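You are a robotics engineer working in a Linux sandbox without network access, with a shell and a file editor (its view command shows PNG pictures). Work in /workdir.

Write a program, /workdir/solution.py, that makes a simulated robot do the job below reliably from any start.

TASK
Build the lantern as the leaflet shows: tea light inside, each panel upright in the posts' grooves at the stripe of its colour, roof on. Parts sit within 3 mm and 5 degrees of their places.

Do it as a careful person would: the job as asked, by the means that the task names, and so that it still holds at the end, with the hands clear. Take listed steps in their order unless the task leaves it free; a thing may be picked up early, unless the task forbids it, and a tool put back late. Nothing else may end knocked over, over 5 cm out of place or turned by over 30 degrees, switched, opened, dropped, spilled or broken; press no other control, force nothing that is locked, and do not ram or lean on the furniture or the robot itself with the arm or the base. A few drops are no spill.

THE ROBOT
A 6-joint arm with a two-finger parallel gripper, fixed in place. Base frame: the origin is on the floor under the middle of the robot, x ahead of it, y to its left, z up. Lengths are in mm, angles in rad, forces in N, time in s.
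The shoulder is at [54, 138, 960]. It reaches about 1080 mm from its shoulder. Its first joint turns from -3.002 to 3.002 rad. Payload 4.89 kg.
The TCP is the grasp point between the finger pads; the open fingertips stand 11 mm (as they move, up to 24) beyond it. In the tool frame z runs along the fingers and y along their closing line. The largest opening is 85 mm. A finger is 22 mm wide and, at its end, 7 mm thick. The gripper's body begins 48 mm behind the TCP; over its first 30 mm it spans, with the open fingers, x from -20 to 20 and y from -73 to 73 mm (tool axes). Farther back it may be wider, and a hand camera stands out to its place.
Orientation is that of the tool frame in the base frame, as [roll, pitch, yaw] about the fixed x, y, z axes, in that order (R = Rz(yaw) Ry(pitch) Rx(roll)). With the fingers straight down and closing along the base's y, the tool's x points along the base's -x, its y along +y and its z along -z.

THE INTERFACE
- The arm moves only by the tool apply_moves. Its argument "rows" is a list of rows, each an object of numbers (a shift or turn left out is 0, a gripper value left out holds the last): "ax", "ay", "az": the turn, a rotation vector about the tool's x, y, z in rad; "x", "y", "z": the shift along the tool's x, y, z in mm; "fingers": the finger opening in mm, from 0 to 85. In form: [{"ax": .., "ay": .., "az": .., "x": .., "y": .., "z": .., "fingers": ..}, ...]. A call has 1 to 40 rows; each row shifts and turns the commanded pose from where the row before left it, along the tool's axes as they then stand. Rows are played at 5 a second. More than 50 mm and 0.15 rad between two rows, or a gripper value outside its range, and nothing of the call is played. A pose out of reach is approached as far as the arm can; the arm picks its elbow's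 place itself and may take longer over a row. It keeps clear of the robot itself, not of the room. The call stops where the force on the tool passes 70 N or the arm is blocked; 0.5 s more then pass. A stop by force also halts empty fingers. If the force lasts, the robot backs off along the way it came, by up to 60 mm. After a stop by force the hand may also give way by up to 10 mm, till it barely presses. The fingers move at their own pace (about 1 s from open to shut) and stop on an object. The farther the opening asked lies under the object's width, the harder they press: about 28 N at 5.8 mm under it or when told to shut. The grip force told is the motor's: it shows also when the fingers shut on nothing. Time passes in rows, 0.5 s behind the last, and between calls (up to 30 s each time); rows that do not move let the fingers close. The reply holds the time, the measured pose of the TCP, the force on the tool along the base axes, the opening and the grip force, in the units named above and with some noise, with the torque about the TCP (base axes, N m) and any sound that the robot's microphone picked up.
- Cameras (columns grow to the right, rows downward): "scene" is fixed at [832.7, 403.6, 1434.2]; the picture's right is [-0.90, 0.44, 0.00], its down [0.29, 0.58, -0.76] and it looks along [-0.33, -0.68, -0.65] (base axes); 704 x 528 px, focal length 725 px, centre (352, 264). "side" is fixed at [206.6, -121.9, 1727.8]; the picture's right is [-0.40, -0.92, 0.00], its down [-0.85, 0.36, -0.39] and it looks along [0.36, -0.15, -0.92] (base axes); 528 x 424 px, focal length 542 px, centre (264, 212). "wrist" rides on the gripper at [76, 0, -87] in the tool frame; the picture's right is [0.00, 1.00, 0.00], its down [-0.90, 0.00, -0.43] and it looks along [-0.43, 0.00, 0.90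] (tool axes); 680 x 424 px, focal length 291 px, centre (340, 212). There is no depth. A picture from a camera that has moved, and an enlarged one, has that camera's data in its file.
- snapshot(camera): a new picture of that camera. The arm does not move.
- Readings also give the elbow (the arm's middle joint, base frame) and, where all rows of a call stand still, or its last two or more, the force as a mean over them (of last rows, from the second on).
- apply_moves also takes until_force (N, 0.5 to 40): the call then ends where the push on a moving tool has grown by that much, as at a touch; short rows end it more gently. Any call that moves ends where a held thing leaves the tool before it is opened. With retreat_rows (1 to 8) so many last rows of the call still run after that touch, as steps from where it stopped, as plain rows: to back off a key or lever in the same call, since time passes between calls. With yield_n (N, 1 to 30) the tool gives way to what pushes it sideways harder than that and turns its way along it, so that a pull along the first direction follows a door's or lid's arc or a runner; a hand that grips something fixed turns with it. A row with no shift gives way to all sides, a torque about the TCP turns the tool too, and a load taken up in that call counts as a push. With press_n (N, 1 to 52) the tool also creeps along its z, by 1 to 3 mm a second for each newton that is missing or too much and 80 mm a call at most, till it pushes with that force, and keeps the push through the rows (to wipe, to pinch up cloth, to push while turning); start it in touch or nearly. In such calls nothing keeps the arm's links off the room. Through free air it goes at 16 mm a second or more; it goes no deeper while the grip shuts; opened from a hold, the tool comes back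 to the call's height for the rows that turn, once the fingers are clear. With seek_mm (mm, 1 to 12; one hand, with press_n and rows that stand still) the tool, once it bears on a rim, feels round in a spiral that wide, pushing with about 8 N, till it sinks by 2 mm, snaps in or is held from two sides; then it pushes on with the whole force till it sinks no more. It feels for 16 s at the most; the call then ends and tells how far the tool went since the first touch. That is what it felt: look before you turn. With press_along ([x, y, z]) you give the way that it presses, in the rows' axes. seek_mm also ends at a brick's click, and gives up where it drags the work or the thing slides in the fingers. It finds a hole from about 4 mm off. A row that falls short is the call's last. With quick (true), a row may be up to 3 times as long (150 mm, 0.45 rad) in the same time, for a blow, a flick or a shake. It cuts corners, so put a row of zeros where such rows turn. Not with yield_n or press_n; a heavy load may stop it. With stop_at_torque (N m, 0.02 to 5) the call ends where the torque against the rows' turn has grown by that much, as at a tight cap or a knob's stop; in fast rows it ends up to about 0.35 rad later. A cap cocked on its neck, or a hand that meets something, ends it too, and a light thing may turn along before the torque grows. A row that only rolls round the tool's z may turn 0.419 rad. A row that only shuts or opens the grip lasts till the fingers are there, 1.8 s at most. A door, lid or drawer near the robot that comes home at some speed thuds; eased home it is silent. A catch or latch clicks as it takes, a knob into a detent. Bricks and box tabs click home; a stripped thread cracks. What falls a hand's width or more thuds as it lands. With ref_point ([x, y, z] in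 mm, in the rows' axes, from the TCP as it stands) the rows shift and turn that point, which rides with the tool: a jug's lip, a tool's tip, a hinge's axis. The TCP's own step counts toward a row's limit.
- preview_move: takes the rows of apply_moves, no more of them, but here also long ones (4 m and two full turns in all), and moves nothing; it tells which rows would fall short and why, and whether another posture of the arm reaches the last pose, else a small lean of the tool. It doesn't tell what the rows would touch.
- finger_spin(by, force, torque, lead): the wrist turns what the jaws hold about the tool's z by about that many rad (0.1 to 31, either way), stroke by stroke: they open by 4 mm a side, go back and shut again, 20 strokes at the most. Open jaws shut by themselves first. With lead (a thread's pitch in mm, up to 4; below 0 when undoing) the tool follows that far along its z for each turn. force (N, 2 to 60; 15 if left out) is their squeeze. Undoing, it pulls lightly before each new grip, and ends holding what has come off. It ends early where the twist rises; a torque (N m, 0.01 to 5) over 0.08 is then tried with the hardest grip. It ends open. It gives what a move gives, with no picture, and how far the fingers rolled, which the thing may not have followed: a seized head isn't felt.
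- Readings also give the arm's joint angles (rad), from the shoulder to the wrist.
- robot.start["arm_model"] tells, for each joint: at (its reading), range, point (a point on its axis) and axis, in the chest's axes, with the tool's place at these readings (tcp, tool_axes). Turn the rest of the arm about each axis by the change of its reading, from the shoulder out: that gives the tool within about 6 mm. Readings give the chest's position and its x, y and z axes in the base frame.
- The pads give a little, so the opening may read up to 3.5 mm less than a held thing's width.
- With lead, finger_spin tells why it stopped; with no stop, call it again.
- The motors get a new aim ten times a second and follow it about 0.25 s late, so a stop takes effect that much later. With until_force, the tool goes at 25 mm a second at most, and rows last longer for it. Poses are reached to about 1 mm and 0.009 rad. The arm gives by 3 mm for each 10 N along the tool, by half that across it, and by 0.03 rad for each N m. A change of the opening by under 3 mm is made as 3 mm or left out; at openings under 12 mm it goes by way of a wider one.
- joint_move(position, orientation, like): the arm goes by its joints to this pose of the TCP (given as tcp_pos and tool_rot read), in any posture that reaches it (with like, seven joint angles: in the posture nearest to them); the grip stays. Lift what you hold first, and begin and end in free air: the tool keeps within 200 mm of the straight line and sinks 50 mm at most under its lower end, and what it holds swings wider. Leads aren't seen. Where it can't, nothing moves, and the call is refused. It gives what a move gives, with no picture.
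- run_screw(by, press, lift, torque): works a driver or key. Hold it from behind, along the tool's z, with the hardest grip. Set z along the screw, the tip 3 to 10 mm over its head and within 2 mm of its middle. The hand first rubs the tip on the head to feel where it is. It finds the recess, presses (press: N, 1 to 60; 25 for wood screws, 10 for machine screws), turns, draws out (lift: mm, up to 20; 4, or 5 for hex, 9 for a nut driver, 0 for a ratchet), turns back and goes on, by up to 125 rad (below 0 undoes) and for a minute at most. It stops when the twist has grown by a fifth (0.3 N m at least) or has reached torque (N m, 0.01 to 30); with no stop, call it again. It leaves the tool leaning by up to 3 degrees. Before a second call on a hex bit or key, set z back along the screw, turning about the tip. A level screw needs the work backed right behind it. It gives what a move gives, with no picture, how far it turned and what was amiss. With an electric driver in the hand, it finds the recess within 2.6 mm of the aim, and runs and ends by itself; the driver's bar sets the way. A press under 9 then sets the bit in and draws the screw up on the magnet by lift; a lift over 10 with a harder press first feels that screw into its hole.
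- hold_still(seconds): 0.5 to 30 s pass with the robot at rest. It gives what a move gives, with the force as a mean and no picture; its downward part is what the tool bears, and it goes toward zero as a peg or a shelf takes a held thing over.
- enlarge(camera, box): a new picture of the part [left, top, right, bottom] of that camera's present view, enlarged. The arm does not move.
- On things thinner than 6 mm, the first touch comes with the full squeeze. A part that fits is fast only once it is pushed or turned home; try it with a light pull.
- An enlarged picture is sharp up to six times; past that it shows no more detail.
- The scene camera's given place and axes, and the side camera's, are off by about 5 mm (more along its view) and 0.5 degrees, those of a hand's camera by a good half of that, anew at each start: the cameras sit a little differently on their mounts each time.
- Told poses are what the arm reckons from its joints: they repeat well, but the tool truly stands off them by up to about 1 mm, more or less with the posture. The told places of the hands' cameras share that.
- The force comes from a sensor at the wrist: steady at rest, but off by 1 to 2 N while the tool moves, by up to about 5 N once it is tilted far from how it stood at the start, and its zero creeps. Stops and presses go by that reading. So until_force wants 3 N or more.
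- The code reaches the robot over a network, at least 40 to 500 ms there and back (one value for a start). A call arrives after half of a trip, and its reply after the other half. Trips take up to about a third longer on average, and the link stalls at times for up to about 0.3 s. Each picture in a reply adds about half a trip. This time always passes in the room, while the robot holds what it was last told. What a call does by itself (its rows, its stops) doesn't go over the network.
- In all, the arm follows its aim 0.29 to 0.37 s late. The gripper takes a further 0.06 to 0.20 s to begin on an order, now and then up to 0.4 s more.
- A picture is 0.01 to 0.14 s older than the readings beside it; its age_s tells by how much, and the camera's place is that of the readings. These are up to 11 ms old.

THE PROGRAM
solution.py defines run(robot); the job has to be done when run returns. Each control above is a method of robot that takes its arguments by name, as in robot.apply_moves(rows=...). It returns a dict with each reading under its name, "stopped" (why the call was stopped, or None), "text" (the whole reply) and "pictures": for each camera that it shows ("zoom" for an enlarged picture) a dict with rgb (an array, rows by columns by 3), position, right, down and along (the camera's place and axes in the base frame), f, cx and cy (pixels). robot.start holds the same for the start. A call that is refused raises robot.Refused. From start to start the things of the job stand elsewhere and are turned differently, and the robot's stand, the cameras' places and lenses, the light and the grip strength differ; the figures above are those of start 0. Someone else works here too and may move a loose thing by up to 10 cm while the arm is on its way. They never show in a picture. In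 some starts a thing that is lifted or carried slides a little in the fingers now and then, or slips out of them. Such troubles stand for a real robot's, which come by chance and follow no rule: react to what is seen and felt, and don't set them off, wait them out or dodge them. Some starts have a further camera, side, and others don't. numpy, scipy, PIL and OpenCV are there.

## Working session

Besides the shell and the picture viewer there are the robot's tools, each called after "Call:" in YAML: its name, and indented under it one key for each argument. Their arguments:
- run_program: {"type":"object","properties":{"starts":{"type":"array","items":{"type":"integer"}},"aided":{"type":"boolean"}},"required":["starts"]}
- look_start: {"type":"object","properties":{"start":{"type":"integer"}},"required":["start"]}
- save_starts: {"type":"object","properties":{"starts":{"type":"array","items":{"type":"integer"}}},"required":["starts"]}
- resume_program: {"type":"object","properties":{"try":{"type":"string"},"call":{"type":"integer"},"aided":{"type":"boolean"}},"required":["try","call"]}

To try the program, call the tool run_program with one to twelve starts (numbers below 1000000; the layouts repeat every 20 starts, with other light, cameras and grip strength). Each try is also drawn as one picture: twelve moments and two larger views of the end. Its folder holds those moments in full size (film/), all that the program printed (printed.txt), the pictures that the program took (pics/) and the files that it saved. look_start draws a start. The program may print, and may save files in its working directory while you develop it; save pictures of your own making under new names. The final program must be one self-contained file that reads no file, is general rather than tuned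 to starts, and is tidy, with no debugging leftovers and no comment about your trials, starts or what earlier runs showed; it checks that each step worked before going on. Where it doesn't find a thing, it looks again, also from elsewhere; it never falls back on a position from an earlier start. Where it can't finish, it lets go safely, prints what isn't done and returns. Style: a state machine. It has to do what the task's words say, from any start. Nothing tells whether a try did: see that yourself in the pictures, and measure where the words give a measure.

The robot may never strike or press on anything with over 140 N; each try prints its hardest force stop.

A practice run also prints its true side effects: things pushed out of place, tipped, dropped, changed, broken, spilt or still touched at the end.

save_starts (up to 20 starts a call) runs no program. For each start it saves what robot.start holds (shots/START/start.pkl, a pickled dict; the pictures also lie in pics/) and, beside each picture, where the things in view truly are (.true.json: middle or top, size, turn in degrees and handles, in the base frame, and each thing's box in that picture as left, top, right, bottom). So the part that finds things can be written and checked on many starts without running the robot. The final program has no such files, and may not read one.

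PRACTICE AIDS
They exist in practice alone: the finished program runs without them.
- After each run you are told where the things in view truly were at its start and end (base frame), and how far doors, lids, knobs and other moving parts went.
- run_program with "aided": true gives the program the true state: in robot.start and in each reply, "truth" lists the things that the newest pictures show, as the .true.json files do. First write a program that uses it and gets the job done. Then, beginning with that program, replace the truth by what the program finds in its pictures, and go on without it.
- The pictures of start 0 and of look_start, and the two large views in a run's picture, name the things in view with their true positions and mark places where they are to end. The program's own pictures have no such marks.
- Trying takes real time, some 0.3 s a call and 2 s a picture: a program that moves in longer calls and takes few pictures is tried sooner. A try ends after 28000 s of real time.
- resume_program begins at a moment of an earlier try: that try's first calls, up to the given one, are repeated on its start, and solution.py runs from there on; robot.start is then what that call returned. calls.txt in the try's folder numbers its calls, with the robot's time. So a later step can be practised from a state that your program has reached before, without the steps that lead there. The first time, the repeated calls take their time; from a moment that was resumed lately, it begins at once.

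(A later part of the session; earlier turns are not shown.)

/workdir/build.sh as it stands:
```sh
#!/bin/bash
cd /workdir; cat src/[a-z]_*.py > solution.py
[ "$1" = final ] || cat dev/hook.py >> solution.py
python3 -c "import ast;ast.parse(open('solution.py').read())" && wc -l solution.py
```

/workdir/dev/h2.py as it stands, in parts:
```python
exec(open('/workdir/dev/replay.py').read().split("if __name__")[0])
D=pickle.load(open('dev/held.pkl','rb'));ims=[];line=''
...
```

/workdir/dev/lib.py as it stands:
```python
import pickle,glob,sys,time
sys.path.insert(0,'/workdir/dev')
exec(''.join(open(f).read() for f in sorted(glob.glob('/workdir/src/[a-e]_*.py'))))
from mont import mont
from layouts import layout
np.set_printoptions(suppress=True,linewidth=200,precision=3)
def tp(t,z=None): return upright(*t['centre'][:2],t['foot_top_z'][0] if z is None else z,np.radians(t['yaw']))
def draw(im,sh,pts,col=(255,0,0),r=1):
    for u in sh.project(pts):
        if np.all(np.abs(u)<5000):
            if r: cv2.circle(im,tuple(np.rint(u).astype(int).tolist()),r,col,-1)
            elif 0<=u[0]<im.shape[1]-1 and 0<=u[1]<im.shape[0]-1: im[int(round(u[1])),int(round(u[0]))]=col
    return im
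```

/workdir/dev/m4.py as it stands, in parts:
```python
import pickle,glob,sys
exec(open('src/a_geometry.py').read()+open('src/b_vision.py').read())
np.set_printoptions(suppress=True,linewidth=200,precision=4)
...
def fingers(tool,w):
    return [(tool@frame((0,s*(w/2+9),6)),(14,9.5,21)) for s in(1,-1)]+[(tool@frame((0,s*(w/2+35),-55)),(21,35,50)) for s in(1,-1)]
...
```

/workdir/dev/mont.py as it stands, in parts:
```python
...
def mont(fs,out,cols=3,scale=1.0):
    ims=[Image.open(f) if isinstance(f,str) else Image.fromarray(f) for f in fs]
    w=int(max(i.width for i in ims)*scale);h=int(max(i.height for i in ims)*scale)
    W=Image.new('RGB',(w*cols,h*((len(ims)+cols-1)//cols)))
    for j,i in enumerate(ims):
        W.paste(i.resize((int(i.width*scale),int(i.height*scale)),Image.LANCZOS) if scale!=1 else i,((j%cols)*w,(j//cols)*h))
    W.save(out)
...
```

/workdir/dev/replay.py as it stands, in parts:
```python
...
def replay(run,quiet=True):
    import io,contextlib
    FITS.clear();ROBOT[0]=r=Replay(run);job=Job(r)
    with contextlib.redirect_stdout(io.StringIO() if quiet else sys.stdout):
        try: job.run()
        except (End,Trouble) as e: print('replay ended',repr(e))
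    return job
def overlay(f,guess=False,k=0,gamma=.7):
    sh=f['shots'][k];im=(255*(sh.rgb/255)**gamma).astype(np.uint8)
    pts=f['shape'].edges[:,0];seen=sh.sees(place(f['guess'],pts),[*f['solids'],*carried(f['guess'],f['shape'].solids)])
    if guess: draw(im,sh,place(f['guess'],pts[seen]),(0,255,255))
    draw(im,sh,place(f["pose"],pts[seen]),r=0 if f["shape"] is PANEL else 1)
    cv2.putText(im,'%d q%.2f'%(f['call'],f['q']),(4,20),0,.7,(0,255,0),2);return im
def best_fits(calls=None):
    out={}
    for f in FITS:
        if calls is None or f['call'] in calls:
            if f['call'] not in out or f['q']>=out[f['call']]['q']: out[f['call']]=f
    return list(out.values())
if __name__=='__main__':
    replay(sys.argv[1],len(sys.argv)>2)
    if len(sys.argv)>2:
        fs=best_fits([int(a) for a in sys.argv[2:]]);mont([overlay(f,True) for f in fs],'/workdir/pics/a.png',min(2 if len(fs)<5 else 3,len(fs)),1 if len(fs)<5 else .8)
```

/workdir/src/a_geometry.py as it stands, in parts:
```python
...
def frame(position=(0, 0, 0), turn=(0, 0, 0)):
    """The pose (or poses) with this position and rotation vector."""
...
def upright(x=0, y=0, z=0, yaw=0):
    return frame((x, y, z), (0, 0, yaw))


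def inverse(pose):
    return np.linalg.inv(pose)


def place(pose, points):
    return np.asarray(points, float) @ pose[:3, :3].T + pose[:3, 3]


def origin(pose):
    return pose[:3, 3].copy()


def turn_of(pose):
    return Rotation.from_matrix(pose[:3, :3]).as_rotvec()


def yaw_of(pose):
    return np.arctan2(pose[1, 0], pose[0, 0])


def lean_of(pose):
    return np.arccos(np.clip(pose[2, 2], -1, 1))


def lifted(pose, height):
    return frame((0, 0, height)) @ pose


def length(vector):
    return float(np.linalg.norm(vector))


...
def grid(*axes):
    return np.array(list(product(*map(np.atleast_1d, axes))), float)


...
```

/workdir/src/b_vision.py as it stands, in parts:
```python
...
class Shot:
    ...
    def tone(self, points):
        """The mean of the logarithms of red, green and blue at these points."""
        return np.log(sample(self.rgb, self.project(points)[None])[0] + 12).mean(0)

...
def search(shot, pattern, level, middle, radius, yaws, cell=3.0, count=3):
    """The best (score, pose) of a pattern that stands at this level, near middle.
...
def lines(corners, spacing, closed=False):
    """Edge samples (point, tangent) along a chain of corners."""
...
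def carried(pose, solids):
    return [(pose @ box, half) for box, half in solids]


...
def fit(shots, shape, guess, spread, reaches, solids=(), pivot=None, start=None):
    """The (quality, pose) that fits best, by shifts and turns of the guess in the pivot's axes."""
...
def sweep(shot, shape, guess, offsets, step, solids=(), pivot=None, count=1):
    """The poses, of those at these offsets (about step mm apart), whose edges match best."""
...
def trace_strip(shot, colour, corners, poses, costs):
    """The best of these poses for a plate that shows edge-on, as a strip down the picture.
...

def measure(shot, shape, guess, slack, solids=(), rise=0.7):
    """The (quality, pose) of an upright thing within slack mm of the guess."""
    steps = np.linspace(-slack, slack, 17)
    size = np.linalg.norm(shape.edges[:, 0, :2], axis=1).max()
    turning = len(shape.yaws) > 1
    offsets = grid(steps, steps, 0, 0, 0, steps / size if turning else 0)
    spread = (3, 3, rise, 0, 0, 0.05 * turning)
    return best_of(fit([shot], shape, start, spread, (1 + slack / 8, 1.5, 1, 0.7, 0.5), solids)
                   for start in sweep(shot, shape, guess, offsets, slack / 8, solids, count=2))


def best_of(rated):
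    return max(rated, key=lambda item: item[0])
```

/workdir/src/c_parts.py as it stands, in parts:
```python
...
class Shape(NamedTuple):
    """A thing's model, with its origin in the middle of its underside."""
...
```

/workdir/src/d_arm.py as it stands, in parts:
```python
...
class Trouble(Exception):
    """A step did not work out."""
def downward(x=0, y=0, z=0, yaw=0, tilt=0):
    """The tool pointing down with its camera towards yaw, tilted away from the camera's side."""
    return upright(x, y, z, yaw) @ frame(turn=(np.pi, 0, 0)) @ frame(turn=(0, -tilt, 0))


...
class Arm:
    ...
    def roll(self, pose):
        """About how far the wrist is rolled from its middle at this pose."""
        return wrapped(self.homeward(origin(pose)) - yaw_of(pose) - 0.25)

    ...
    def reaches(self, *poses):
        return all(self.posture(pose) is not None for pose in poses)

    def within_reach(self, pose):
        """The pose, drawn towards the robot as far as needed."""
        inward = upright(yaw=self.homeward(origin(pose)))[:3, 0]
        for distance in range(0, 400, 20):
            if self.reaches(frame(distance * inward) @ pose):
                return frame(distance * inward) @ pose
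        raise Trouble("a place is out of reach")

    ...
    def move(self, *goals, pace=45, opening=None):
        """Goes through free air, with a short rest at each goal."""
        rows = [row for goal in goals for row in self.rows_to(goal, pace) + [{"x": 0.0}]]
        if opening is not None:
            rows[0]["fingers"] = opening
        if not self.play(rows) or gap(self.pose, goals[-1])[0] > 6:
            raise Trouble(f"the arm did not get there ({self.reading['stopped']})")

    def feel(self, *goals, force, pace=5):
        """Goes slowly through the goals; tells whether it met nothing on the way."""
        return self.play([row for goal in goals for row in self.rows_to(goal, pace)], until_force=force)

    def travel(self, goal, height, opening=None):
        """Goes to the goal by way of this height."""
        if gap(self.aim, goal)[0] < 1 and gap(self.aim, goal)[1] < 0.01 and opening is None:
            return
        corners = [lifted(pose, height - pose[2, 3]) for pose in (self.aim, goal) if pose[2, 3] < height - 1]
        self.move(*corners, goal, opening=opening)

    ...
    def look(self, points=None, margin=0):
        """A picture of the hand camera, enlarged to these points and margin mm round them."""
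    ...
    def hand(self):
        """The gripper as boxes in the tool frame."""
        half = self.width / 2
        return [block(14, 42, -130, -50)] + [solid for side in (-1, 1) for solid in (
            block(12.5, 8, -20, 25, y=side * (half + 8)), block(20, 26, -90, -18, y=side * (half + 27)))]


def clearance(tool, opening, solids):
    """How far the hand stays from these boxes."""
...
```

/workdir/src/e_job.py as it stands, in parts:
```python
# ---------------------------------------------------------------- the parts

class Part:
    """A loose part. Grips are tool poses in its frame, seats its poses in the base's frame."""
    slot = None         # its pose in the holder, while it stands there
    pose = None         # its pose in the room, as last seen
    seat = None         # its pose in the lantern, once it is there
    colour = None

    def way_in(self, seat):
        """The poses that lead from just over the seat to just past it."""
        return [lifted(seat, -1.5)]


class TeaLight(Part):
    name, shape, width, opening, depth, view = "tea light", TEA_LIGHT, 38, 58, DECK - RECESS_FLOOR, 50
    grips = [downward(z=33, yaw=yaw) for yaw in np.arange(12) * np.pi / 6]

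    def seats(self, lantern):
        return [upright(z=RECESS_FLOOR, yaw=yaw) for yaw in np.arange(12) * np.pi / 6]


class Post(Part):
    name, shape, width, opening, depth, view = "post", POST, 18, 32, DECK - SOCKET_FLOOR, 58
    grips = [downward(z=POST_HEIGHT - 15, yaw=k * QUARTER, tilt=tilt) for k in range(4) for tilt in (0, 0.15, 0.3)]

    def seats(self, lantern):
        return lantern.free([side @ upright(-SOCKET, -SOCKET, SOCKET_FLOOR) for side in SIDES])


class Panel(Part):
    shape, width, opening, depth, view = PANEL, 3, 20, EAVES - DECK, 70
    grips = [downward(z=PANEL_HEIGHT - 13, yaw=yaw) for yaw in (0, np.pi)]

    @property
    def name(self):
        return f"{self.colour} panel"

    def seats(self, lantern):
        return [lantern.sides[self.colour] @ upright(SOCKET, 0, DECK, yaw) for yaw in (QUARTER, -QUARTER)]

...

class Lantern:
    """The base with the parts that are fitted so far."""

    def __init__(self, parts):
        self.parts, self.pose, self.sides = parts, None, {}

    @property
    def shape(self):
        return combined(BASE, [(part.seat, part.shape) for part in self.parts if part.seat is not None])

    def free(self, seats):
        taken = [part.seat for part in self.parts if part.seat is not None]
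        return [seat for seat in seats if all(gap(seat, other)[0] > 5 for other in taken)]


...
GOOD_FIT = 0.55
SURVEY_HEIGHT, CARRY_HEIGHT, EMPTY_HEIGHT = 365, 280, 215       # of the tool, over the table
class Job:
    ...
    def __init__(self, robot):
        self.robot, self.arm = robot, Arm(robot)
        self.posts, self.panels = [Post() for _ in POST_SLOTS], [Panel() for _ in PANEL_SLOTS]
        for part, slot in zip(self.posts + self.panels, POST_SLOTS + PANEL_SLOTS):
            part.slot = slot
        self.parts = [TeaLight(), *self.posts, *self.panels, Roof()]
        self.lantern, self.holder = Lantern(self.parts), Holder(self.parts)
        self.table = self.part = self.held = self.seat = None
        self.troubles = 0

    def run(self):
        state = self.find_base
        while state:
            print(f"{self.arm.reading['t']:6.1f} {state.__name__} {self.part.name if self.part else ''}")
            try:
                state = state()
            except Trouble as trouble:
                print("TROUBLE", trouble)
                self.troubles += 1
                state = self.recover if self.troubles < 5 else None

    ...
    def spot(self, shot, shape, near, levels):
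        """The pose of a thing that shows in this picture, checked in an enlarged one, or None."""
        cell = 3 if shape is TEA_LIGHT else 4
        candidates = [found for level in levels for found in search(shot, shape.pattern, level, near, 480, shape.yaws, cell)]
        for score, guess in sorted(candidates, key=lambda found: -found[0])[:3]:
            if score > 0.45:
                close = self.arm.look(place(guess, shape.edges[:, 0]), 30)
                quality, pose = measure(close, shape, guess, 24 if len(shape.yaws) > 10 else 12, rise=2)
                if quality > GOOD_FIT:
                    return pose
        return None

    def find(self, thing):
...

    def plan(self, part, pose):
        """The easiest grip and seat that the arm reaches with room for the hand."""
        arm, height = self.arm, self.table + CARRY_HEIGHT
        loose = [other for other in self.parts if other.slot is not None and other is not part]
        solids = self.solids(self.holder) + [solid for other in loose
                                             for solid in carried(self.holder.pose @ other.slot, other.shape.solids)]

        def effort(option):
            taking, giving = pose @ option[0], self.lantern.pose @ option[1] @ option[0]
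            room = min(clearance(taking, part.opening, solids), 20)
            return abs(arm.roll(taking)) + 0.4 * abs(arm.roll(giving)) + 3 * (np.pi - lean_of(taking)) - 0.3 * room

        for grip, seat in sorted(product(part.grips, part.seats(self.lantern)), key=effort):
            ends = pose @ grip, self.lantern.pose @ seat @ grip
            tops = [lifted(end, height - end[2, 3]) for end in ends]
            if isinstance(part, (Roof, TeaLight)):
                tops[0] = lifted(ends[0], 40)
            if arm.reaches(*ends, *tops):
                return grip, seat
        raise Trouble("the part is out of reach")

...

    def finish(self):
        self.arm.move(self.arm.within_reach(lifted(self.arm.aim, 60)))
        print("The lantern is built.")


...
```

```bash
cd /workdir && cp src/e_job.py dev/e_job_old.txt && python3 - <<'E'
s=open('src/e_job.py').read()
a=s.index("class Lantern:")
head='''# ---------------------------------------------------------------- the parts

FINE = (1.2, 0.8, 0.5, 0.4)     # mm within which a close fit looks for edges, round by round


class Part:
    """A loose part. Grips are tool poses in its frame, seats its poses in the base's frame."""
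    slot = None         # its pose in the holder, while it stands there
    pose = None         # its pose in the room, as last seen
    seat = None         # its pose in the lantern, once it is there
    colour = None
    alike = [np.eye(4)]     # the turns that leave it the same
    stand_off = 0       # how far it is held aside so that the lantern shows
    entry_point = (0, 0, 0)

    def measure(self, arm, guess, solids, rise=0):
        """The (quality, pose) of the part where it stands near the guess."""
        shot = arm.look(place(guess, self.shape.edges[:, 0]), 15)
        return measure(shot, self.shape, guess, 10, solids, rise)

    def starts_in_hand(self, shot, gripped, pivot):
        """The likeliest poses of the part after it may have slid and swung in the fingers."""
        offsets = grid((-1.5, 0, 1.5), 0, np.arange(-12, 37, 1.5), 0, np.linspace(-0.24, 0.24, 41), 0)
        return sweep(shot, self.shape, gripped, offsets, 1.5, pivot=pivot, count=3)

    def way_in(self, seat):
        """The poses that lead from just over the seat's mouth into it."""
        return [lifted(seat, self.depth + 4)]


class TeaLight(Part):
    name, shape, width, opening, depth, view = "tea light", TEA_LIGHT, 38, 58, DECK - RECESS_FLOOR, 55
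    alike = [upright(yaw=yaw) for yaw in np.arange(12) * np.pi / 6]
    grips = [downward(z=28)]

    def seats(self, lantern):
        return [lifted(turn, RECESS_FLOOR + 3) for turn in self.alike]


class Post(Part):
    name, shape, width, opening, depth, view = "post", POST, 18, 32, DECK - SOCKET_FLOOR, 58
    grips = [downward(z=POST_HEIGHT - 15, yaw=k * QUARTER, tilt=tilt) for k in range(4) for tilt in (0, 0.15, 0.3)]

    def seats(self, lantern):
        return lantern.free([side @ upright(-SOCKET, -SOCKET, SOCKET_FLOOR) for side in SIDES])

    def measure(self, arm, guess, solids, rise=0):
        """Measures the post's head and tells from the notches in it which way the grooves face."""
        shot = arm.look(place(guess, grid((-9, 9), (-9, 9), (100, POST_HEIGHT))), 8)
        leans = np.linspace(-0.03, 0.03, 9)
        spread = (0.3, 0.3, rise, 0.01, 0.01, 0.02)
        start = sweep(shot, PLAIN_POST, guess, grid(0, 0, 0, leans, leans, 0), 1)[0]
        pose = fit([shot], PLAIN_POST, guess, spread, (1.5, *FINE), start=start)[1]
        notches = []
        for side in SIDES:
            middle, rim, notch = (shot.tone(place(pose @ side, grid(x, np.arange(-2, 2.1), POST_HEIGHT)))
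                                  for x in (0.4, 2.8, 5.2))
            notches.append(min(length(notch - rim), length(notch - 2 * rim + middle)))
        side = SIDES[np.argmax(np.add(notches, np.roll(notches, -1)))]
        print("   notches", np.round(notches, 2))
        return fit([shot], POST, guess @ side, spread, FINE, start=pose @ side)


class Panel(Part):
    shape, width, opening, depth, view = PANEL, 3, 20, EAVES - DECK, 70
    alike = SIDES[::2]
    grips = [downward(z=PANEL_HEIGHT - 13)]
    entry_point = (PANEL_HALF, 0, 0)

    @property
    def name(self):
        return f"{self.colour} panel"

    def seats(self, lantern):
        return [lantern.sides[self.colour] @ upright(SOCKET, 0, DECK, yaw) for yaw in (QUARTER, -QUARTER)]

    def measure(self, arm, guess, solids, rise=0):
        shot = arm.look(place(guess, grid((-PANEL_HALF, PANEL_HALF), 0, (100, PANEL_HEIGHT))), 8)
        if rise:
            offsets, spread = grid(0, 0, np.arange(-2, 12), 0, 0, 0), (0.3, 0.3, rise, 0.002, 0.003, 0.003)
        else:
            offsets = grid(np.arange(-3, 3.1), 0, 0, np.linspace(-0.08, 0.08, 25), 0, (-0.015, 0, 0.015))
            spread = (1.5, 0.5, 0, 0.04, 0.003, 0.02)
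        return fit([shot], PANEL, guess, spread, FINE, start=sweep(shot, PANEL, guess, offsets, 1)[0])

    def starts_in_hand(self, shot, gripped, pivot):
        offsets = grid(np.arange(-4, 4.1, 0.5), 0, np.arange(-12, 36, 0.5), 0, np.linspace(-0.3, 0.3, 121), 0)
        poses = pivot @ frame(offsets[:, :3], offsets[:, 3:]) @ inverse(pivot) @ gripped
        corners = np.array([(-PANEL_HALF, 0, PANEL_HEIGHT), (PANEL_HALF, 0, PANEL_HEIGHT), (PANEL_HALF, 0, 0)])
        costs = (offsets[:, 0] / 2) ** 2 + 0.01 * abs(offsets[:, 2]) + abs(offsets[:, 4])
        return [trace_strip(shot, self.colour, corners[::-1], poses, costs)]

    def way_in(self, seat):
        """One corner goes first and leans its post aside, which makes room for the other."""
        steps = [(-2, 4, 0.1), (-2, -4, 0.1), (1.7, -4, 0.1), (1.7, -7, 0), (0, -12, 0)]
        return [seat @ frame((PANEL_HALF + shift, 0, self.depth + height), (0, tilt, 0)) @ frame((-PANEL_HALF, 0, 0))
                for shift, height, tilt in steps]


class Roof(Part):
    name, shape, width, opening, depth, view = "roof", ROOF, 24, 46, 6, 85
    alike, stand_off = SIDES, 70
    grips = [downward(z=55, yaw=yaw) for yaw in (0, QUARTER / 2)]

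    def seats(self, lantern):
        return [side @ upright(z=EAVES - self.depth) for side in SIDES]


'''
s=head+s[a:]
s=s.replace("self.table = self.part = self.held = self.seat = None","self.table = self.part = self.seat = self.gripped = self.held = None")
s=s.replace("state = self.recover if self.troubles < 5 else None","state = self.recover if self.troubles < 9 else None")
s=s.replace("24 if len(shape.yaws) > 10 else 12, rise=2)","24 if len(shape.yaws) > 10 else 12)")
a=s.index("    def plan(self");b=s.index("    def finish(self")
s=s[:a]+'''    def plan(self, part):
        """The easiest (pose, grip, seat) for a part that the arm reaches with room for the hand."""
        arm, height = self.arm, self.table + CARRY_HEIGHT
        loose = [other for other in self.parts if other.slot is not None and other is not part]
        solids = self.solids(self.holder) + [solid for other in loose
                                             for solid in carried(self.holder.pose @ other.slot, other.shape.solids)]
        takes = [(part.pose @ turn, grip) for turn in part.alike for grip in part.grips]
        takes = [(pose, grip, min(clearance(pose @ grip, part.opening, solids), 20)) for pose, grip in takes]

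        def effort(option):
            (pose, grip, room), seat = option
            taking, giving = pose @ grip, self.lantern.pose @ seat @ grip
            return abs(arm.roll(taking)) + 0.4 * abs(arm.roll(giving)) + 3 * (np.pi - lean_of(taking)) - 0.3 * room

        for (pose, grip, _), seat in sorted(product(takes, part.seats(self.lantern)), key=effort):
            ends = pose @ grip, self.lantern.pose @ seat @ grip
            tops = [lifted(end, height - end[2, 3]) for end in ends]
            if isinstance(part, (Roof, TeaLight)):
                tops[0] = lifted(ends[0], 40)
            if arm.reaches(*ends, *tops):
                return pose, grip, seat
        raise Trouble("the part is out of reach")

    def approach(self):
        """Goes over the part and measures it from close by."""
        arm, part = self.arm, self.part
        if part.slot is not None:
            part.pose = self.holder.pose @ part.slot
        elif part.pose is None:
            self.find(part)
        pose, grip, _ = self.plan(part)
        arm.travel(arm.within_reach(lifted(pose @ grip, part.view)), self.table + EMPTY_HEIGHT, part.opening)
        if part.slot is not None:
            quality, self.holder.pose = measure(arm.look(), self.holder.shape, self.holder.pose, 8)
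            print("   holder", round(quality, 2))
            if quality < 0.45:
                print("MOVED")
                self.find(self.holder)
                return self.approach
            part.pose = self.holder.pose @ part.slot
        quality, part.pose = part.measure(arm, part.pose, self.solids())
        print("   part", round(quality, 2), origin(part.pose), round(lean_of(part.pose), 3))
        if quality > GOOD_FIT:
            return self.grasp
        if part.slot is not None:
            raise Trouble("the part is not where it was")
        print("MOVED")
        self.find(part)
        return self.approach

    def grasp(self):
        arm, part = self.arm, self.part
        part.pose, grip, self.seat = self.plan(part)
        tool = part.pose @ grip
        if gap(arm.aim, tool)[1] > 0.1:
            arm.travel(lifted(tool, part.view), self.table + EMPTY_HEIGHT)
        arm.move(part.pose @ frame((0, 0, part.view - 12)) @ grip)
        if not arm.feel(tool, force=8):
            raise Trouble("the fingers met something")
        arm.grip(0)
        print("   width", arm.width, arm.reading["finger_force"])
        if not max(part.width - 3.5, 1) < arm.width < part.width + 1.5:
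            raise Trouble("the fingers missed the part")
        miss = inverse(arm.pose) @ tool
        self.gripped = self.held = frame(origin(miss) * (1, 0, 1), turn_of(miss) * (0, 1, 0)) @ inverse(grip)
        part.slot = None
        if not arm.feel(part.pose @ frame((0, 0, 24)) @ grip, force=15):
            raise Trouble("the part does not come free")
        return self.carry

    def holding(self, pose):
        """The tool pose that puts the held part at this pose."""
        return pose @ inverse(self.held)

    def over_seat(self, height):
        return self.holding(lifted(self.lantern.pose @ self.seat, self.part.depth + height))

    def carry(self):
        """Takes the part over its seat, clear of everything that stands on the way."""
        arm, part = self.arm, self.part
        over = self.over_seat(0) @ frame((-part.stand_off, 0, 0))
        lift = 110 if isinstance(part, TeaLight) and not self.crosses_holder(over) else EAVES + 35
        height = self.table + lift + origin(inverse(self.held))[2]
        arm.move(arm.within_reach(lifted(arm.aim, height - arm.aim[2, 3])), lifted(over, height - over[2, 3]))
        return self.lower

    def crosses_holder(self, goal):
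        way = np.linspace(origin(self.arm.aim), origin(goal), 20)
        return np.linalg.norm((way - origin(self.holder.pose))[:, :2], axis=1).min() < 230

    def measure_held(self):
        """Measures how the part sits in the fingers, where it may have slid and swung."""
        arm, part = self.arm, self.part
        points, pose = part.shape.edges[:, 0], arm.pose @ self.held
        shot = arm.look(np.vstack([place(pose, points), place(lifted(pose, -20), points)]), 10)
        pivot = downward(*place(shot.tool, (0, 0, 8)), yaw_of(shot.tool))
        gripped = shot.tool @ self.gripped
        spread = (0.7, 1, 20, 0.004, 0.01 if isinstance(part, TeaLight) else 0.1, 0.01)
        quality, pose = best_of(fit([shot], part.shape, gripped, spread, (2, 1.5, *FINE), pivot=pivot, start=start)
                                for start in part.starts_in_hand(shot, gripped, pivot))
        change = inverse(pivot) @ pose @ inverse(gripped) @ pivot
        print("   held", round(quality, 2), origin(change).round(2), turn_of(change).round(3), "SLID" * (gap(inverse(shot.tool) @ pose, self.held)[0] > 2.5))
        if quality < 0.4:
            raise Trouble("the part does not sit in the fingers as it did")
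        self.held = inverse(shot.tool) @ pose

    def measure_lantern(self):
        """Measures the lantern under the held part; tells whether it is still there."""
        arm, lantern = self.arm, self.lantern
        shot = arm.look(place(lantern.pose, lantern.shape.edges[:, 0]), 10)
        covers = carried(shot.tool @ self.held, self.part.shape.solids)
        quality, pose = measure(shot, lantern.shape, lantern.pose, 6, covers)
        entry = place(lifted(self.seat, self.part.depth), self.part.entry_point)
        edges = lantern.shape.edges
        local = fit([shot], lantern.shape._replace(edges=edges[np.linalg.norm(edges[:, 0] - entry, axis=1) < 25]), pose, (1, 1, 0, 0, 0, 0), FINE, covers)
        print("   lantern", round(quality, 2), (origin(pose) - origin(lantern.pose)).round(2), "local", round(local[0], 2), (origin(local[1]) - origin(pose)).round(2))
        if quality > 0.45:
            lantern.pose = pose
        return quality > 0.45

    def lower(self):
        """Brings the part down to a little over its seat."""
        self.measure_held()
        if not self.measure_lantern():
            raise Trouble("MOVED the lantern is not where it was")
        self.arm.move(self.over_seat(32))
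        if not self.arm.feel(self.over_seat(14), force=6):
            raise Trouble("the part met something")
        return self.insert

    def insert(self):
        arm, part = self.arm, self.part
        self.measure_held()
        if not self.measure_lantern():
            raise Trouble("MOVED the lantern is not where it was")
        seat = self.lantern.pose @ self.seat
        first, *further = map(self.holding, part.way_in(seat))
        if not arm.feel(first, force=6):
            raise Trouble("the part met something")
        point = place(self.held, part.entry_point)
        print("   over", (place(arm.pose, point) - place(first, point)).round(2))
        arm.trim(point)
        if further:
            free = arm.feel(*further, force=6, pace=3)
            print("   entered", free, origin(inverse(seat) @ arm.pose @ self.held).round(2), arm.reading["force"], arm.reading["ft_torque"])
            if not (free and self.sits_as_held()):
                raise Trouble("the part does not enter")
        free = arm.feel(self.holding(lifted(seat, -0.5)), force=6, pace=4)
        left = origin(inverse(seat) @ arm.pose @ self.held)
        print("   in", free, left.round(2), arm.reading["force"])
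        if left[2] > 2.5:
            raise Trouble("the part does not go in")
        return self.release

    def sits_as_held(self):
        """Tells whether the held panel's top is still where it was in the fingers."""
        arm, part = self.arm, self.part
        shot = arm.look(place(arm.pose @ self.held, part.shape.edges[:, 0]), 10)
        pose = shot.tool @ self.held
        pivot = downward(*place(shot.tool, (0, 0, 8)), yaw_of(shot.tool))
        ends = Shape(np.concatenate([lines([(x, -1.2, PANEL_HEIGHT), (x, 1.2, PANEL_HEIGHT)], 0.25) for x in (-PANEL_HALF, PANEL_HALF)]), [])
        quality, seen = fit([shot], ends, pose, (0, 0, 1, 0, 0.01, 0), FINE, pivot=pivot)
        change = inverse(pivot) @ seen @ inverse(pose) @ pivot
        print("   sits", round(quality, 2), origin(change).round(2), turn_of(change).round(3))
        return quality > 0.6

    def recover(self):
        arm = self.arm
        if self.part is None or arm.width < 1 or arm.reading["finger_force"] < 5:
            self.arm.move(self.arm.within_reach(lifted(self.arm.aim, 100)))
            arm.look()
            self.robot.snapshot(camera="scene")
            return None
        if self.over_seat(14)[2, 3] > arm.aim[2, 3] - 25:
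            arm.move(lifted(arm.aim, max(self.over_seat(20)[2, 3] - arm.aim[2, 3], 10)))
        return self.lower

    def release(self):
        """Lets go, draws back and looks whether the part sits in its place."""
        arm, part = self.arm, self.part
        arm.grip(part.opening)
        above = lifted(arm.aim, part.view)
        arm.move(above, *[above @ frame((0, 45, 0))] * isinstance(part, Panel))
        if isinstance(part, TeaLight):
            self.seat = lifted(self.seat, -3)
        guess = self.lantern.pose @ self.seat
        quality, pose = part.measure(arm, guess, self.solids(), rise=3)
        print("   check", round(quality, 2), origin(inverse(guess) @ pose).round(2), turn_of(inverse(guess) @ pose).round(3))
        part.seat = self.seat
        return self.choose

'''+s[b:]
open('src/e_job.py','w').write(s)
s=open('src/d_arm.py').read()
s=s.replace('''    def travel(self''','''    def trim(self, point):
        """Makes the next move take out the error that this point of the tool now has."""
        self.aim = frame(place(self.pose, point) - place(self.aim, point)) @ self.aim

    def travel(self''')
open('src/d_arm.py','w').write(s)
s=open('src/b_vision.py').read()
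s=s.replace("solids=(), rise=0.7):","solids=(), rise=0):")
open('src/b_vision.py','w').write(s)
E
./build.sh && python3 dev/replay.py 012_start0 2>&1 | tail -22
```

```text
1183 solution.py
   0.0 find_base 
   5.1 calibrate 
calib 0.9804421768707483 [ 485.896 -216.963  735.802] ['pink', 'green', 'yellow', 'blue'] 1.0
  27.9 survey 
holder 0.7862068965517242 ['yellow', 'pink', 'blue', 'green'] 0.8768065571784973
  37.1 choose 
  37.1 approach tea light
   part 0.86 [ 574.423 -349.512  735.802] 0.0
  44.2 grasp tea light
   width 36.4 27.1
  52.3 carry tea light
replay ended End('call 31 apply_moves')
```

Call:
run_program:
  starts: [0,3,1]

```text
start 0: the program ran to its end; ended at 379 s after 230 calls; force stops 0; side effects: luminary roof is still touched; picture: runs/016_start0/film.png
truly, at the start (base frame, mm): lantern base middle [486.0, -215.0, 747.0], turned 130.0 degrees; grooved post middle [638.0, -16.0, 806.0], turned -106.0 degrees; grooved post middle [734.0, -44.0, 806.0], turned -106.0 degrees; grooved post middle [686.0, -30.0, 806.0], turned 74.0 degrees; grooved post middle [782.0, -57.0, 806.0], turned -16.0 degrees; heart panel middle [664.0, -117.0, 798.0], turned -106.0 degrees; tree panel middle [741.0, -139.0, 798.0], turned -106.0 degrees; star panel middle [626.0, -106.0, 798.0], turned -106.0 degrees; house panel middle [703.0, -128.0, 798.0], turned -106.0 degrees; battery tea light middle [574.0, -347.0, 753.0], turned 91.0 degrees; lantern roof middle [456.0, -518.0, 761.0], turned 99.0 degrees; pincushion top middle [742.0, 85.0, 754.0], turned 45.0 degrees; china thimble middle [799.0, 141.0, 747.0], turned -135.0 degrees; parts holder middle [693.0, -96.0, 748.0], turned -106.0 degrees; upper tier middle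 [852.0, 17.0, 747.0], turned -135.0 degrees
truly, at the end (base frame, mm): lantern base middle [486.0, -215.0, 747.0], turned 129.0 degrees; grooved post middle [549.0, -222.0, 806.0], turned 129.0 degrees; grooved post middle [492.0, -152.0, 806.0], turned -140.0 degrees; grooved post middle [480.0, -279.0, 806.0], turned 39.0 degrees; grooved post middle [423.0, -209.0, 806.0], turned -51.0 degrees; heart panel middle [521.0, -187.0, 814.0], turned -51.0 degrees; tree panel middle [457.0, -181.0, 814.0], turned 40.0 degrees; star panel middle [451.0, -244.0, 814.0], turned -50.0 degrees; house panel middle [514.0, -250.0, 814.0], turned 40.0 degrees; battery tea light middle [486.0, -215.0, 771.0], turned 102.0 degrees; lantern roof middle [531.0, -269.0, 939.0], turned 125.0 degrees; parts holder middle [693.0, -95.0, 748.0], turned -106.0 degrees; lantern leaflet middle [756.0, -540.0, 868.0], turned -141.0 degrees
TROUBLE the part does not sit in the fingers as it did

start 3: the program ran to its end; ended at 284 s after 186 calls; force stops 0; side effects: none; picture: runs/016_start3/film.png
truly, at the start (base frame, mm): lantern base middle [593.0, -266.0, 747.0], turned -94.0 degrees; grooved post middle [833.0, -142.0, 806.0], turned -131.0 degrees; grooved post middle [908.0, -208.0, 806.0], turned -131.0 degrees; grooved post middle [870.0, -175.0, 806.0], turned 49.0 degrees; grooved post middle [945.0, -241.0, 806.0], turned -41.0 degrees; heart panel middle [813.0, -245.0, 798.0], turned -131.0 degrees; tree panel middle [873.0, -298.0, 798.0], turned -131.0 degrees; star panel middle [783.0, -218.0, 798.0], turned -131.0 degrees; house panel middle [843.0, -271.0, 798.0], turned -131.0 degrees; battery tea light middle [430.0, -379.0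, 753.0], turned -76.0 degrees; lantern roof middle [570.0, -501.0, 761.0], turned -146.0 degrees; pincushion top middle [849.0, 49.0, 754.0], turned 45.0 degrees; china thimble middle [905.0, 106.0, 747.0], turned -135.0 degrees; upper tier middle [958.0, -18.0, 747.0], turned -135.0 degrees
truly, at the end (base frame, mm): lantern base middle [593.0, -266.0, 747.0], turned -94.0 degrees; grooved post middle [641.0, -224.0, 806.0], turned 176.0 degrees; grooved post middle [551.0, -218.0, 806.0], turned -93.0 degrees; grooved post middle [636.0, -314.0, 806.0], turned 86.0 degrees; grooved post middle [546.0, -308.0, 806.0], turned -4.0 degrees; heart panel middle [549.0, -263.0, 814.0], turned 86.0 degrees; tree panel middle [876.0, -299.0, 798.0], turned -131.0 degrees; star panel middle [639.0, -269.0, 814.0], turned 87.0 degrees; house panel middle [596.0, -221.0, 814.0], turned 176.0 degrees; battery tea light middle [592.0, -266.0, 771.0], turned -49.0 degrees; lantern roof middle [570.0, -501.0, 761.0], turned -146.0 degrees; parts holder middle [849.0, -238.0, 748.0], turned -131.0 degrees; lantern leaflet middle [816.0, -599.0, 868.0], turned -136.0 degrees
 282.1 recover green panel

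start 1: the program ran to its end; ended at 408 s after 233 calls; force stops 0; side effects: none; picture: runs/016_start1/film.png
truly, at the start (base frame, mm): lantern base middle [457.0, -318.0, 747.0], turned 90.0 degrees; grooved post middle [690.0, -2.0, 806.0], turned -156.0 degrees; grooved post middle [731.0, -94.0, 806.0], turned -156.0 degrees; grooved post middle [710.0, -48.0, 806.0], turned 24.0 degrees; grooved post middle [751.0, -139.0, 806.0], turned -66.0 degrees; heart panel middle [629.0, -87.0, 798.0], turned -156.0 degrees; tree panel middle [662.0, -160.0, 798.0], turned -156.0 degrees; star panel middle [613.0, -51.0, 798.0], turned -156.0 degrees; house panel middle [646.0, -124.0, 798.0], turned -156.0 degrees; battery tea light middle [339.0, -391.0, 753.0], turned 167.0 degrees; lantern roof middle [465.0, -625.0, 761.0], turned 26.0 degrees; parts holder middle [665.0, -96.0, 748.0], turned -156.0 degrees
truly, at the end (base frame, mm): lantern base middle [458.0, -317.0, 747.0], turned 90.0 degrees; grooved post middle [503.0, -362.0, 806.0], turned 90.0 degrees; grooved post middle [503.0, -272.0, 806.0], turned -180.0 degrees; grooved post middle [413.0, -361.0, 806.0], turned 0.0 degrees; grooved post middle [413.0, -271.0, 806.0], turned -90.0 degrees; heart panel middle [503.0, -317.0, 814.0], turned 90.0 degrees; tree panel middle [458.0, -271.0, 814.0], turned 179.0 degrees; star panel middle [413.0, -316.0, 814.0], turned 90.0 degrees; house panel middle [458.0, -362.0, 814.0], turned 179.0 degrees; battery tea light middle [457.0, -317.0, 771.0], turned 133.0 degrees; lantern roof middle [408.0, -565.0, 761.0], turned 23.0 degrees; pink short strip middle [280.0, -646.0, 744.0], turned -138.0 degrees; teal short strip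 middle [275.0, -566.0, 744.0], turned -136.0 degrees; white square middle [220.0, -621.0, 744.0], turned -138.0 degrees; pink long strip middle [221.0, -536.0, 744.0], turned -134.0 degrees; quilt block sample middle [264.0, -851.0, 830.0], turned -135.0 degrees
 405.1 recover roof
```

```bash
cd /workdir; cat > dev/show.py <<'E'
import sys,re
# compact view of a run's out.txt: one line per part
txt=open(f'/workdir/runs/{sys.argv[1]}/out.txt').read().splitlines()
pat=sys.argv[2] if len(sys.argv)>2 else ''
out=[];cur=''
for l in txt:
    m=re.match(r'\s*([\d.]+) ([a-z_]+) ?(.*)',l)
    if m:
        if m[2] in('approach','recover','find_base','finish'): out.append(cur);cur=f'{float(m[1]):.0f} {m[2].upper()[:3]} {m[3]}:'
        continue
    l=re.sub(r'\s+',' ',l.strip()).replace('[ ','[').replace(' ]',']').replace('0.','.').replace('-.]','0]').replace('-. ','0 ').replace(' . ',' 0 ').replace('[. ','[0 ').replace(' .]',' 0]')
    cur+=' '+l+';'
out.append(cur)
for l in out:
    if re.search(pat,l): print(l[:int(sys.argv[3]) if len(sys.argv)>3 else 900])
E
sed -i "s/\.replace('0\.','\.')//" dev/show.py; sed -i "s/\.replace('-\.\]'.*$/;l=re.sub(r'(?<![\\\\d])-?0\\\\.(?!\\\\d)','0',l);l=re.sub(r'(?<![\\\\d])0\\\\.','.',l)/" dev/show.py; python3 dev/show.py 016_start0 | head -16
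```

```text
0 FIN : calib .9910714285714286 [485.88 -216.94 735.783] ['pink', 'green', 'yellow', 'blue'] 1.0; holder .7949308755760369 ['yellow', 'pink', 'blue', 'green'] .8878932595252991;
39 APP tea light: part .86 [574.571 -349.384 735.783] .0; width 36.7 27.6; held .73 [.16 -.87 .6] [0 .001 0]; lantern .99 [-.23 .03 0] local .97 [.02 .1 0]; held .66 [.43 -.86 .16] [0 -.002 0]; lantern .97 [-.07 -.01 0] local .94 [-.05 .19 0]; over [.19 .36 -.35]; in True [-.21 .58 -.15] [.7, .0, .1]; check .83 [.43 -.55 .61] [0 0 0];
69 APP post: holder .74; notches [.01 .1 2.86 .01]; part .98 [782.731 -58.834 743.783] .001; width 18.0 27.8; held .8 [-.24 -.89 2.02] [.001 -.012 -.002] SLID; lantern .92 [.2 .38 0] local 1.0 [-.02 -.01 0]; held .84 [-.24 -.86 2.01] [.001 -.011 -.003]; lantern .93 [.12 .17 0] local 1.0 [-.02 .02 0]; over [.05 -.76 .09]; in True [.09 .55 -.52] [-.1, .0, .0]; notches [1.09 1. .01 .05]; check .97 [-.04 .13 -.84] [-.004 -.005 0];
99 APP post: holder .71; notches [3.08 .13 0 0]; part .98 [734.594 -44.95 743.783] .002; width 18.0 27.6; held .79 [-.39 -.81 .77] [-.001 -.001 .001]; lantern .87 [1. -.25 0] local 1.0 [.05 .05 0]; held .81 [-.36 -.8 .76] [-.001 0 0]; lantern .83 [-.18 -.18 0] local .97 [.01 -.02 0]; over [-.44 .64 .64]; in True [.17 .12 -.76] [.5, -.1, -.3]; notches [1.42 1.12 .01 .01]; check .91 [-.03 0 -.46] [.001 .001 -.004];
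128 APP post: holder .72; notches [.01 0 2.94 3.07]; part .97 [686.477 -31.107 743.783] .003; width 18.0 28.0; held .83 [-.27 -.83 .76] [-.003 .001 .001]; lantern .84 [-1.25 -.26 0] local 1.0 [.01 -.04 0]; held .81 [-.22 -.84 .76] [-.003 .001 .001]; lantern .83 [-.17 .06 0] local .95 [.08 -.02 0]; over [.24 -.61 .04]; in True [-.22 .3 -.56] [.6, -.2, .6]; notches [.87 .22 .07 .42]; check .85 [0 .01 -.64] [0 -.001 -1.568];
157 APP post: holder .8; notches [3.08 .43 .01 0]; part .98 [638.201 -17.528 743.783] .002; width 18.0 27.5; held .92 [-.23 -.79 .58] [-.003 -.003 .001]; lantern .89 [.99 -.31 0] local 1.0 [.13 .04 0]; held .78 [.38 -.71 1.7] [-.001 .018 .002] SLID; lantern .84 [.14 .03 0] local 1.0 [0 .1 0]; over [.19 .55 -.3]; [115] STOP stopped in row 4: touch [.0, -.5, -.2] 18.0; in False [.28 -.22 15.2] [.0, -.5, -.2]; TROUBLE the part does not go in;
183 REC post: held .91 [0 -.78 1.47] [.001 -.005 0] SLID; lantern .85 [.03 .03 0] local 1.0 [.03 .07 0]; held .89 [0 -.8 1.52] [.001 -.005 0]; lantern .9 [-.41 .27 0] local 1.0 [.07 .01 0]; over [-.4 -.72 .28]; in True [.35 -.17 -.42] [-.1, -.1, 1.3]; notches [.96 .81 .03 .04]; check .95 [-.12 0 -.37] [-.001 -.001 -.005];
196 APP yellow panel: holder .8; part .83 [628.116 -108.314 743.788] .036; width 2.7 22.8; held .78 [.46 -.68 -.27] [0 -.003 -.005]; lantern .81 [-.08 .29 0] local .89 [-.23 .41 0]; held .77 [.08 -.69 .64] [0 0 -.005]; lantern .81 [-.17 .03 0] local .86 [-.15 .39 0]; over [.27 -.07 .05]; entered True [.54 -.03 97.91] [.1, -.9, .3] [.13, .01, .02]; sits 1.0 [0 0 .01] [0 -.001 0]; in True [-.01 -.22 -.69] [1.0, -.8, .5]; check .53 [-.04 -.05 -1.26] [0 -.001 0];
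233 APP blue panel: holder .78; part .83 [705.024 -130.605 743.788] .035; width 2.7 22.6; held .69 [.26 -.77 -.92] [-.002 .071 -.004] SLID; lantern .84 [.39 -.47 0] local .79 [-.24 .14 0]; held .91 [.7 -.85 .11] [0 -.002 -.004] SLID; lantern .81 [-.08 -.3 0] local .82 [-.35 .25 0]; over [0 -.51 .37]; entered True [-.29 -.73 97.7] [.6, -.9, .3] [.12, .06, .0]; sits 1.0 [0 0 .47] [0 .003 0]; in True [-.32 .38 -.2] [.0, -.1, 3.6]; check .46 [-.07 -.02 .27] [0 -.001 0];
272 APP pink panel: holder .9; part .76 [666.456 -119.405 743.787] .035; width 2.7 23.1; held .79 [.2 -.7 .78] [.001 0 -.004]; lantern .78 [.48 .31 0] local .94 [-.37 -.12 0]; held .8 [.31 -.67 .6] [.001 0 -.005]; lantern .76 [.11 .34 0] local .94 [-.4 -.24 0]; over [.07 .06 -.29]; entered True [.01 .51 97.74] [.4, .1, -.1] [-.01, .05, .0]; sits 1.0 [0 0 -.01] [0 0 0]; in True [-.47 .39 -.56] [.9, .2, .6]; check .52 [-.15 -.09 .07] [0 -.002 0];
312 APP green panel: holder .89; part .92 [743.124 -141.574 743.78] .034; width 2.7 22.7; held .9 [.13 -.85 6.34] [-.001 -.002 -.003] SLID; lantern .79 [.21 .14 0] local .85 [-.05 .13 0]; held .8 [-.07 -.88 7.17] [0 0 -.003]; lantern .77 [-.09 .14 0] local .8 [.05 .19 0]; over [-.2 .12 .27]; entered True [-.19 .74 97.45] [.4, -.1, .2] [.02, .07, .0]; sits 1.0 [0 0 -.41] [0 -.009 0]; in True [-.45 .53 -.94] [.5, .2, .5]; check .4 [.03 .03 .03] [0 0 0];
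352 APP roof: part .95 [455.985 -520.054 735.783] .0; width 24.0 27.6; held .33 [-.72 -.61 -.05] [.001 .133 .008] SLID; TROUBLE the part does not sit in the fingers as it did;
373 REC roof: held .33 [-.23 -.73 -.48] [.001 .148 .002] SLID; TROUBLE the part does not sit in the fingers as it did;
375 REC roof: held .33 [-.58 -.55 .1] [.001 .121 .014] SLID; TROUBLE the part does not sit in the fingers as it did;
375 REC roof: held .34 [.18 -.54 .05] [0 .142 .005] SLID; TROUBLE the part does not sit in the fingers as it did;
```

```bash
cd /workdir && python3 dev/show.py 016_start3 'TROUBLE|MOVED' 700; python3 dev/show.py 016_start1 'TROUBLE|MOVED' 700; python3 dev/replay.py 016_start0 >/dev/null; cat >> dev/replay.py <<'E'
E
cat > dev/v.py <<'E'
"""v.py RUN:call ... -> overlays of the best fits of those calls (negative: counted from the last fit)"""
exec(open('/workdir/dev/replay.py').read().split("if __name__")[0])
ims=[];cur=None
for a in sys.argv[1:]:
    run,cs=a.split(':')
    replay(run);B=best_fits()
    for c in map(int,cs.split(',')):
        f=B[c] if c<0 else [b for b in B if b['call']==c][0]
        ims.append(overlay(f,True))
n=len(ims);mont(ims,'/workdir/pics/a.png',min(n,2 if n<5 else 3),1 if n<5 else .8)
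E
python3 dev/v.py 016_start0:-1,-7 016_start3:-1 016_start1:-1
```

```text
282 APP green panel: TROUBLE the part is out of reach;
323 APP green panel: holder .82; part .66 [663.873 -162.709 743.736] .037; width 2.9 39.6; held .7 [-.71 .46 -5.54] [0 .103 0] SLID; lantern .75 [-.34 .02 0] local .77 [.03 .17 0]; [193] STOP stopped in row 3: touch [-.6, .2, 1.6] 2.9; TROUBLE the part met something;
346 REC green panel: held .61 [.08 .47 .35] [0 .193 -.001] SLID; lantern .79 [.04 -.16 0] local .88 [.03 .21 0]; [198] STOP stopped in row 4: touch [-.5, .1, 1.4] 2.9; TROUBLE the part met something;
352 REC green panel: held .59 [-.06 .17 20.05] [.002 .024 -.001] SLID; lantern .73 [.08 -.08 0] local .88 [.03 .15 0]; held .75 [-.68 -.05 26.7] [0 -.008 .002] SLID; lantern .78 [.08 .05 0] local .8 [-.05 .23 0]; over [-.32 .64 -.66]; entered True [-.6 .75 98.33] [-.6, -.3, .3] [.06, -.1, -.02]; sits .5 [0 0 0] [0 .002 0]; TROUBLE the part does not enter;
389 APP roof: part .99 [465.923 -625.257 735.746] .0; width .0 32.7; TROUBLE the fingers missed the part;
```

View /workdir/pics/a.png

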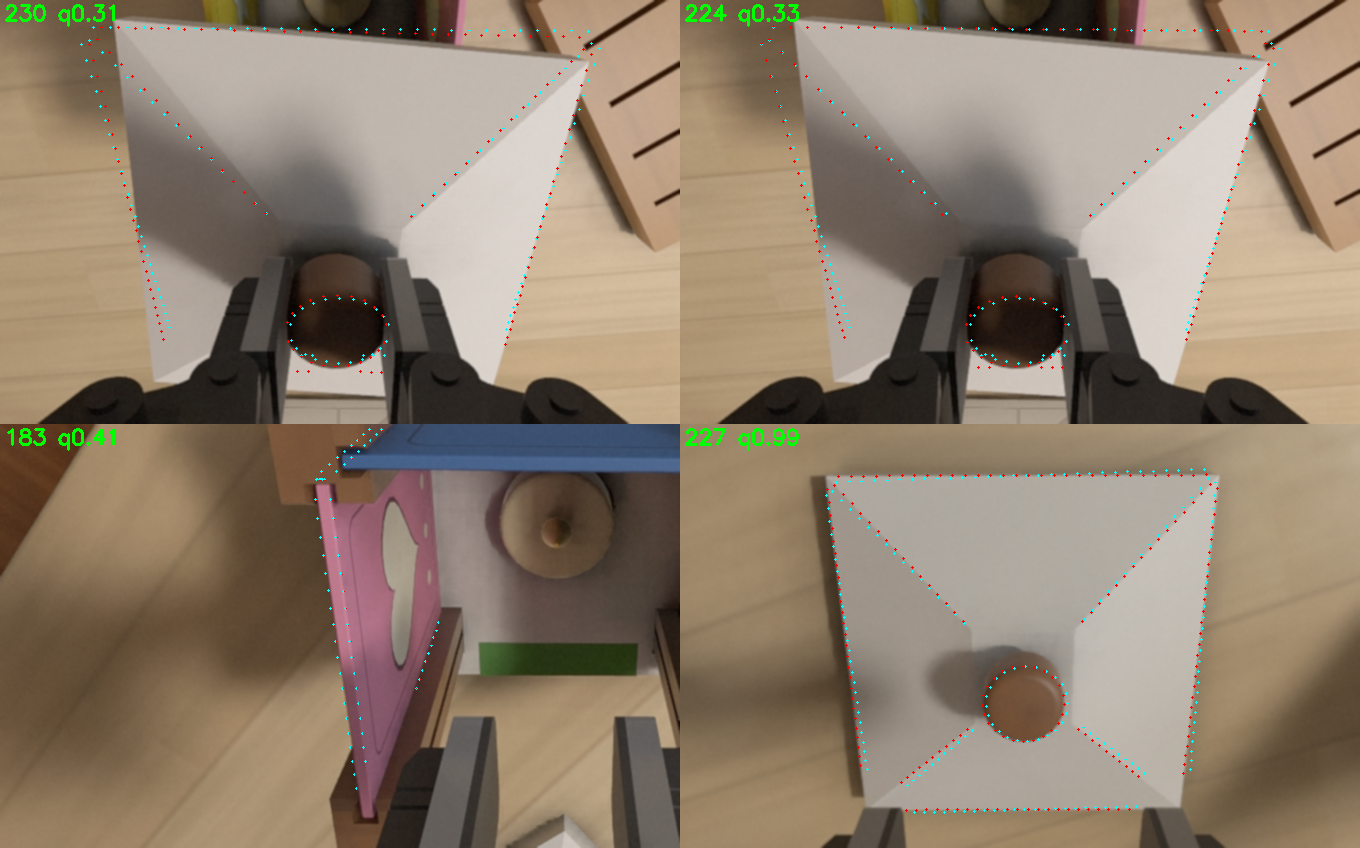

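```bash
cd /workdir && grep -n -A22 "recover green" runs/016_start1/out.txt | tail -26 | cut -c1-130
```

```text
180-   held 0.75 [-0.68 -0.05 26.7 ] [-0.    -0.008  0.002] SLID
181-   lantern 0.78 [0.08 0.05 0.  ] local 0.8 [-0.05  0.23  0.  ]
182-   over [-0.32  0.64 -0.66]
183-   entered True [-0.6   0.75 98.33] [-0.6, -0.3, 0.3] [0.06, -0.1, -0.02]
184-   sits 0.5 [-0. -0.  0.] [ 0.     0.002 -0.   ]
185-TROUBLE the part does not enter
186: 365.3 recover green panel
187- 367.1 lower green panel
188-   held 0.7 [-0.08  0.15 26.81] [ 0.    -0.007 -0.002] 
189-   lantern 0.78 [0.03 0.08 0.  ] local 0.82 [-0.07  0.24  0.  ]
190- 371.8 insert green panel
191-   held 0.71 [-0.27  0.07 27.  ] [ 0.    -0.004 -0.003] 
192-   lantern 0.77 [ 0.05 -0.11  0.  ] local 0.85 [-0.01  0.21  0.  ]
193-   over [ 0.23 -0.8   0.59]
194-   entered True [-0.09 -0.85 97.63] [-0.1, 0.0, 0.1] [-0.01, -0.02, -0.01]
195-   sits 0.8 [0.   0.   0.02] [ 0. -0.  0.]
196-   in True [-0.2  -0.44 -0.97] [-0.3, -0.1, -0.3]
197- 384.8 release green panel
198-   check 0.49 [ 0.04 -0.03 -1.84] [ 0.     0.001 -0.001]
199- 388.8 choose green panel
200- 388.8 approach roof
201-   part 0.99 [ 465.923 -625.257  735.746] 0.0
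202- 396.9 grasp roof
203-   width 0.0 32.7
204-TROUBLE the fingers missed the part
205- 405.1 recover roof
```

```bash
cd /workdir && python3 - <<'E'
exec(open('/workdir/dev/replay.py').read().split("if __name__")[0])
ims=[]
replay('016_start1');B=best_fits()
H=[f for f in B if f['pivot'] is not None]
print([(f['call'],round(f['q'],2)) for f in H[-10:]])
ims+=[overlay(f) for f in H[-9:] if f['call'] in (190,195,200,208,209)]
replay('016_start0');B=best_fits()
H=[f for f in B if f['pivot'] is not None and f['shape'] is PANEL];ims.append(overlay(H[2]))
ims+=[overlay([f for f in B if f['shape'] is POST and f['pivot'] is None][k]) for k in (0,5)]
mont(ims,'pics/a.png',3,.9)
E
```

```text
[(173, 0.79), (177, 1.0), (190, 0.7), (195, 0.61), (200, 0.59), (204, 0.75), (208, 0.5), (210, 0.7), (214, 0.71), (218, 0.8)]Traceback (most recent call last):
  File "<stdin>", line 9, in <module>
IndexError: list index out of range
```

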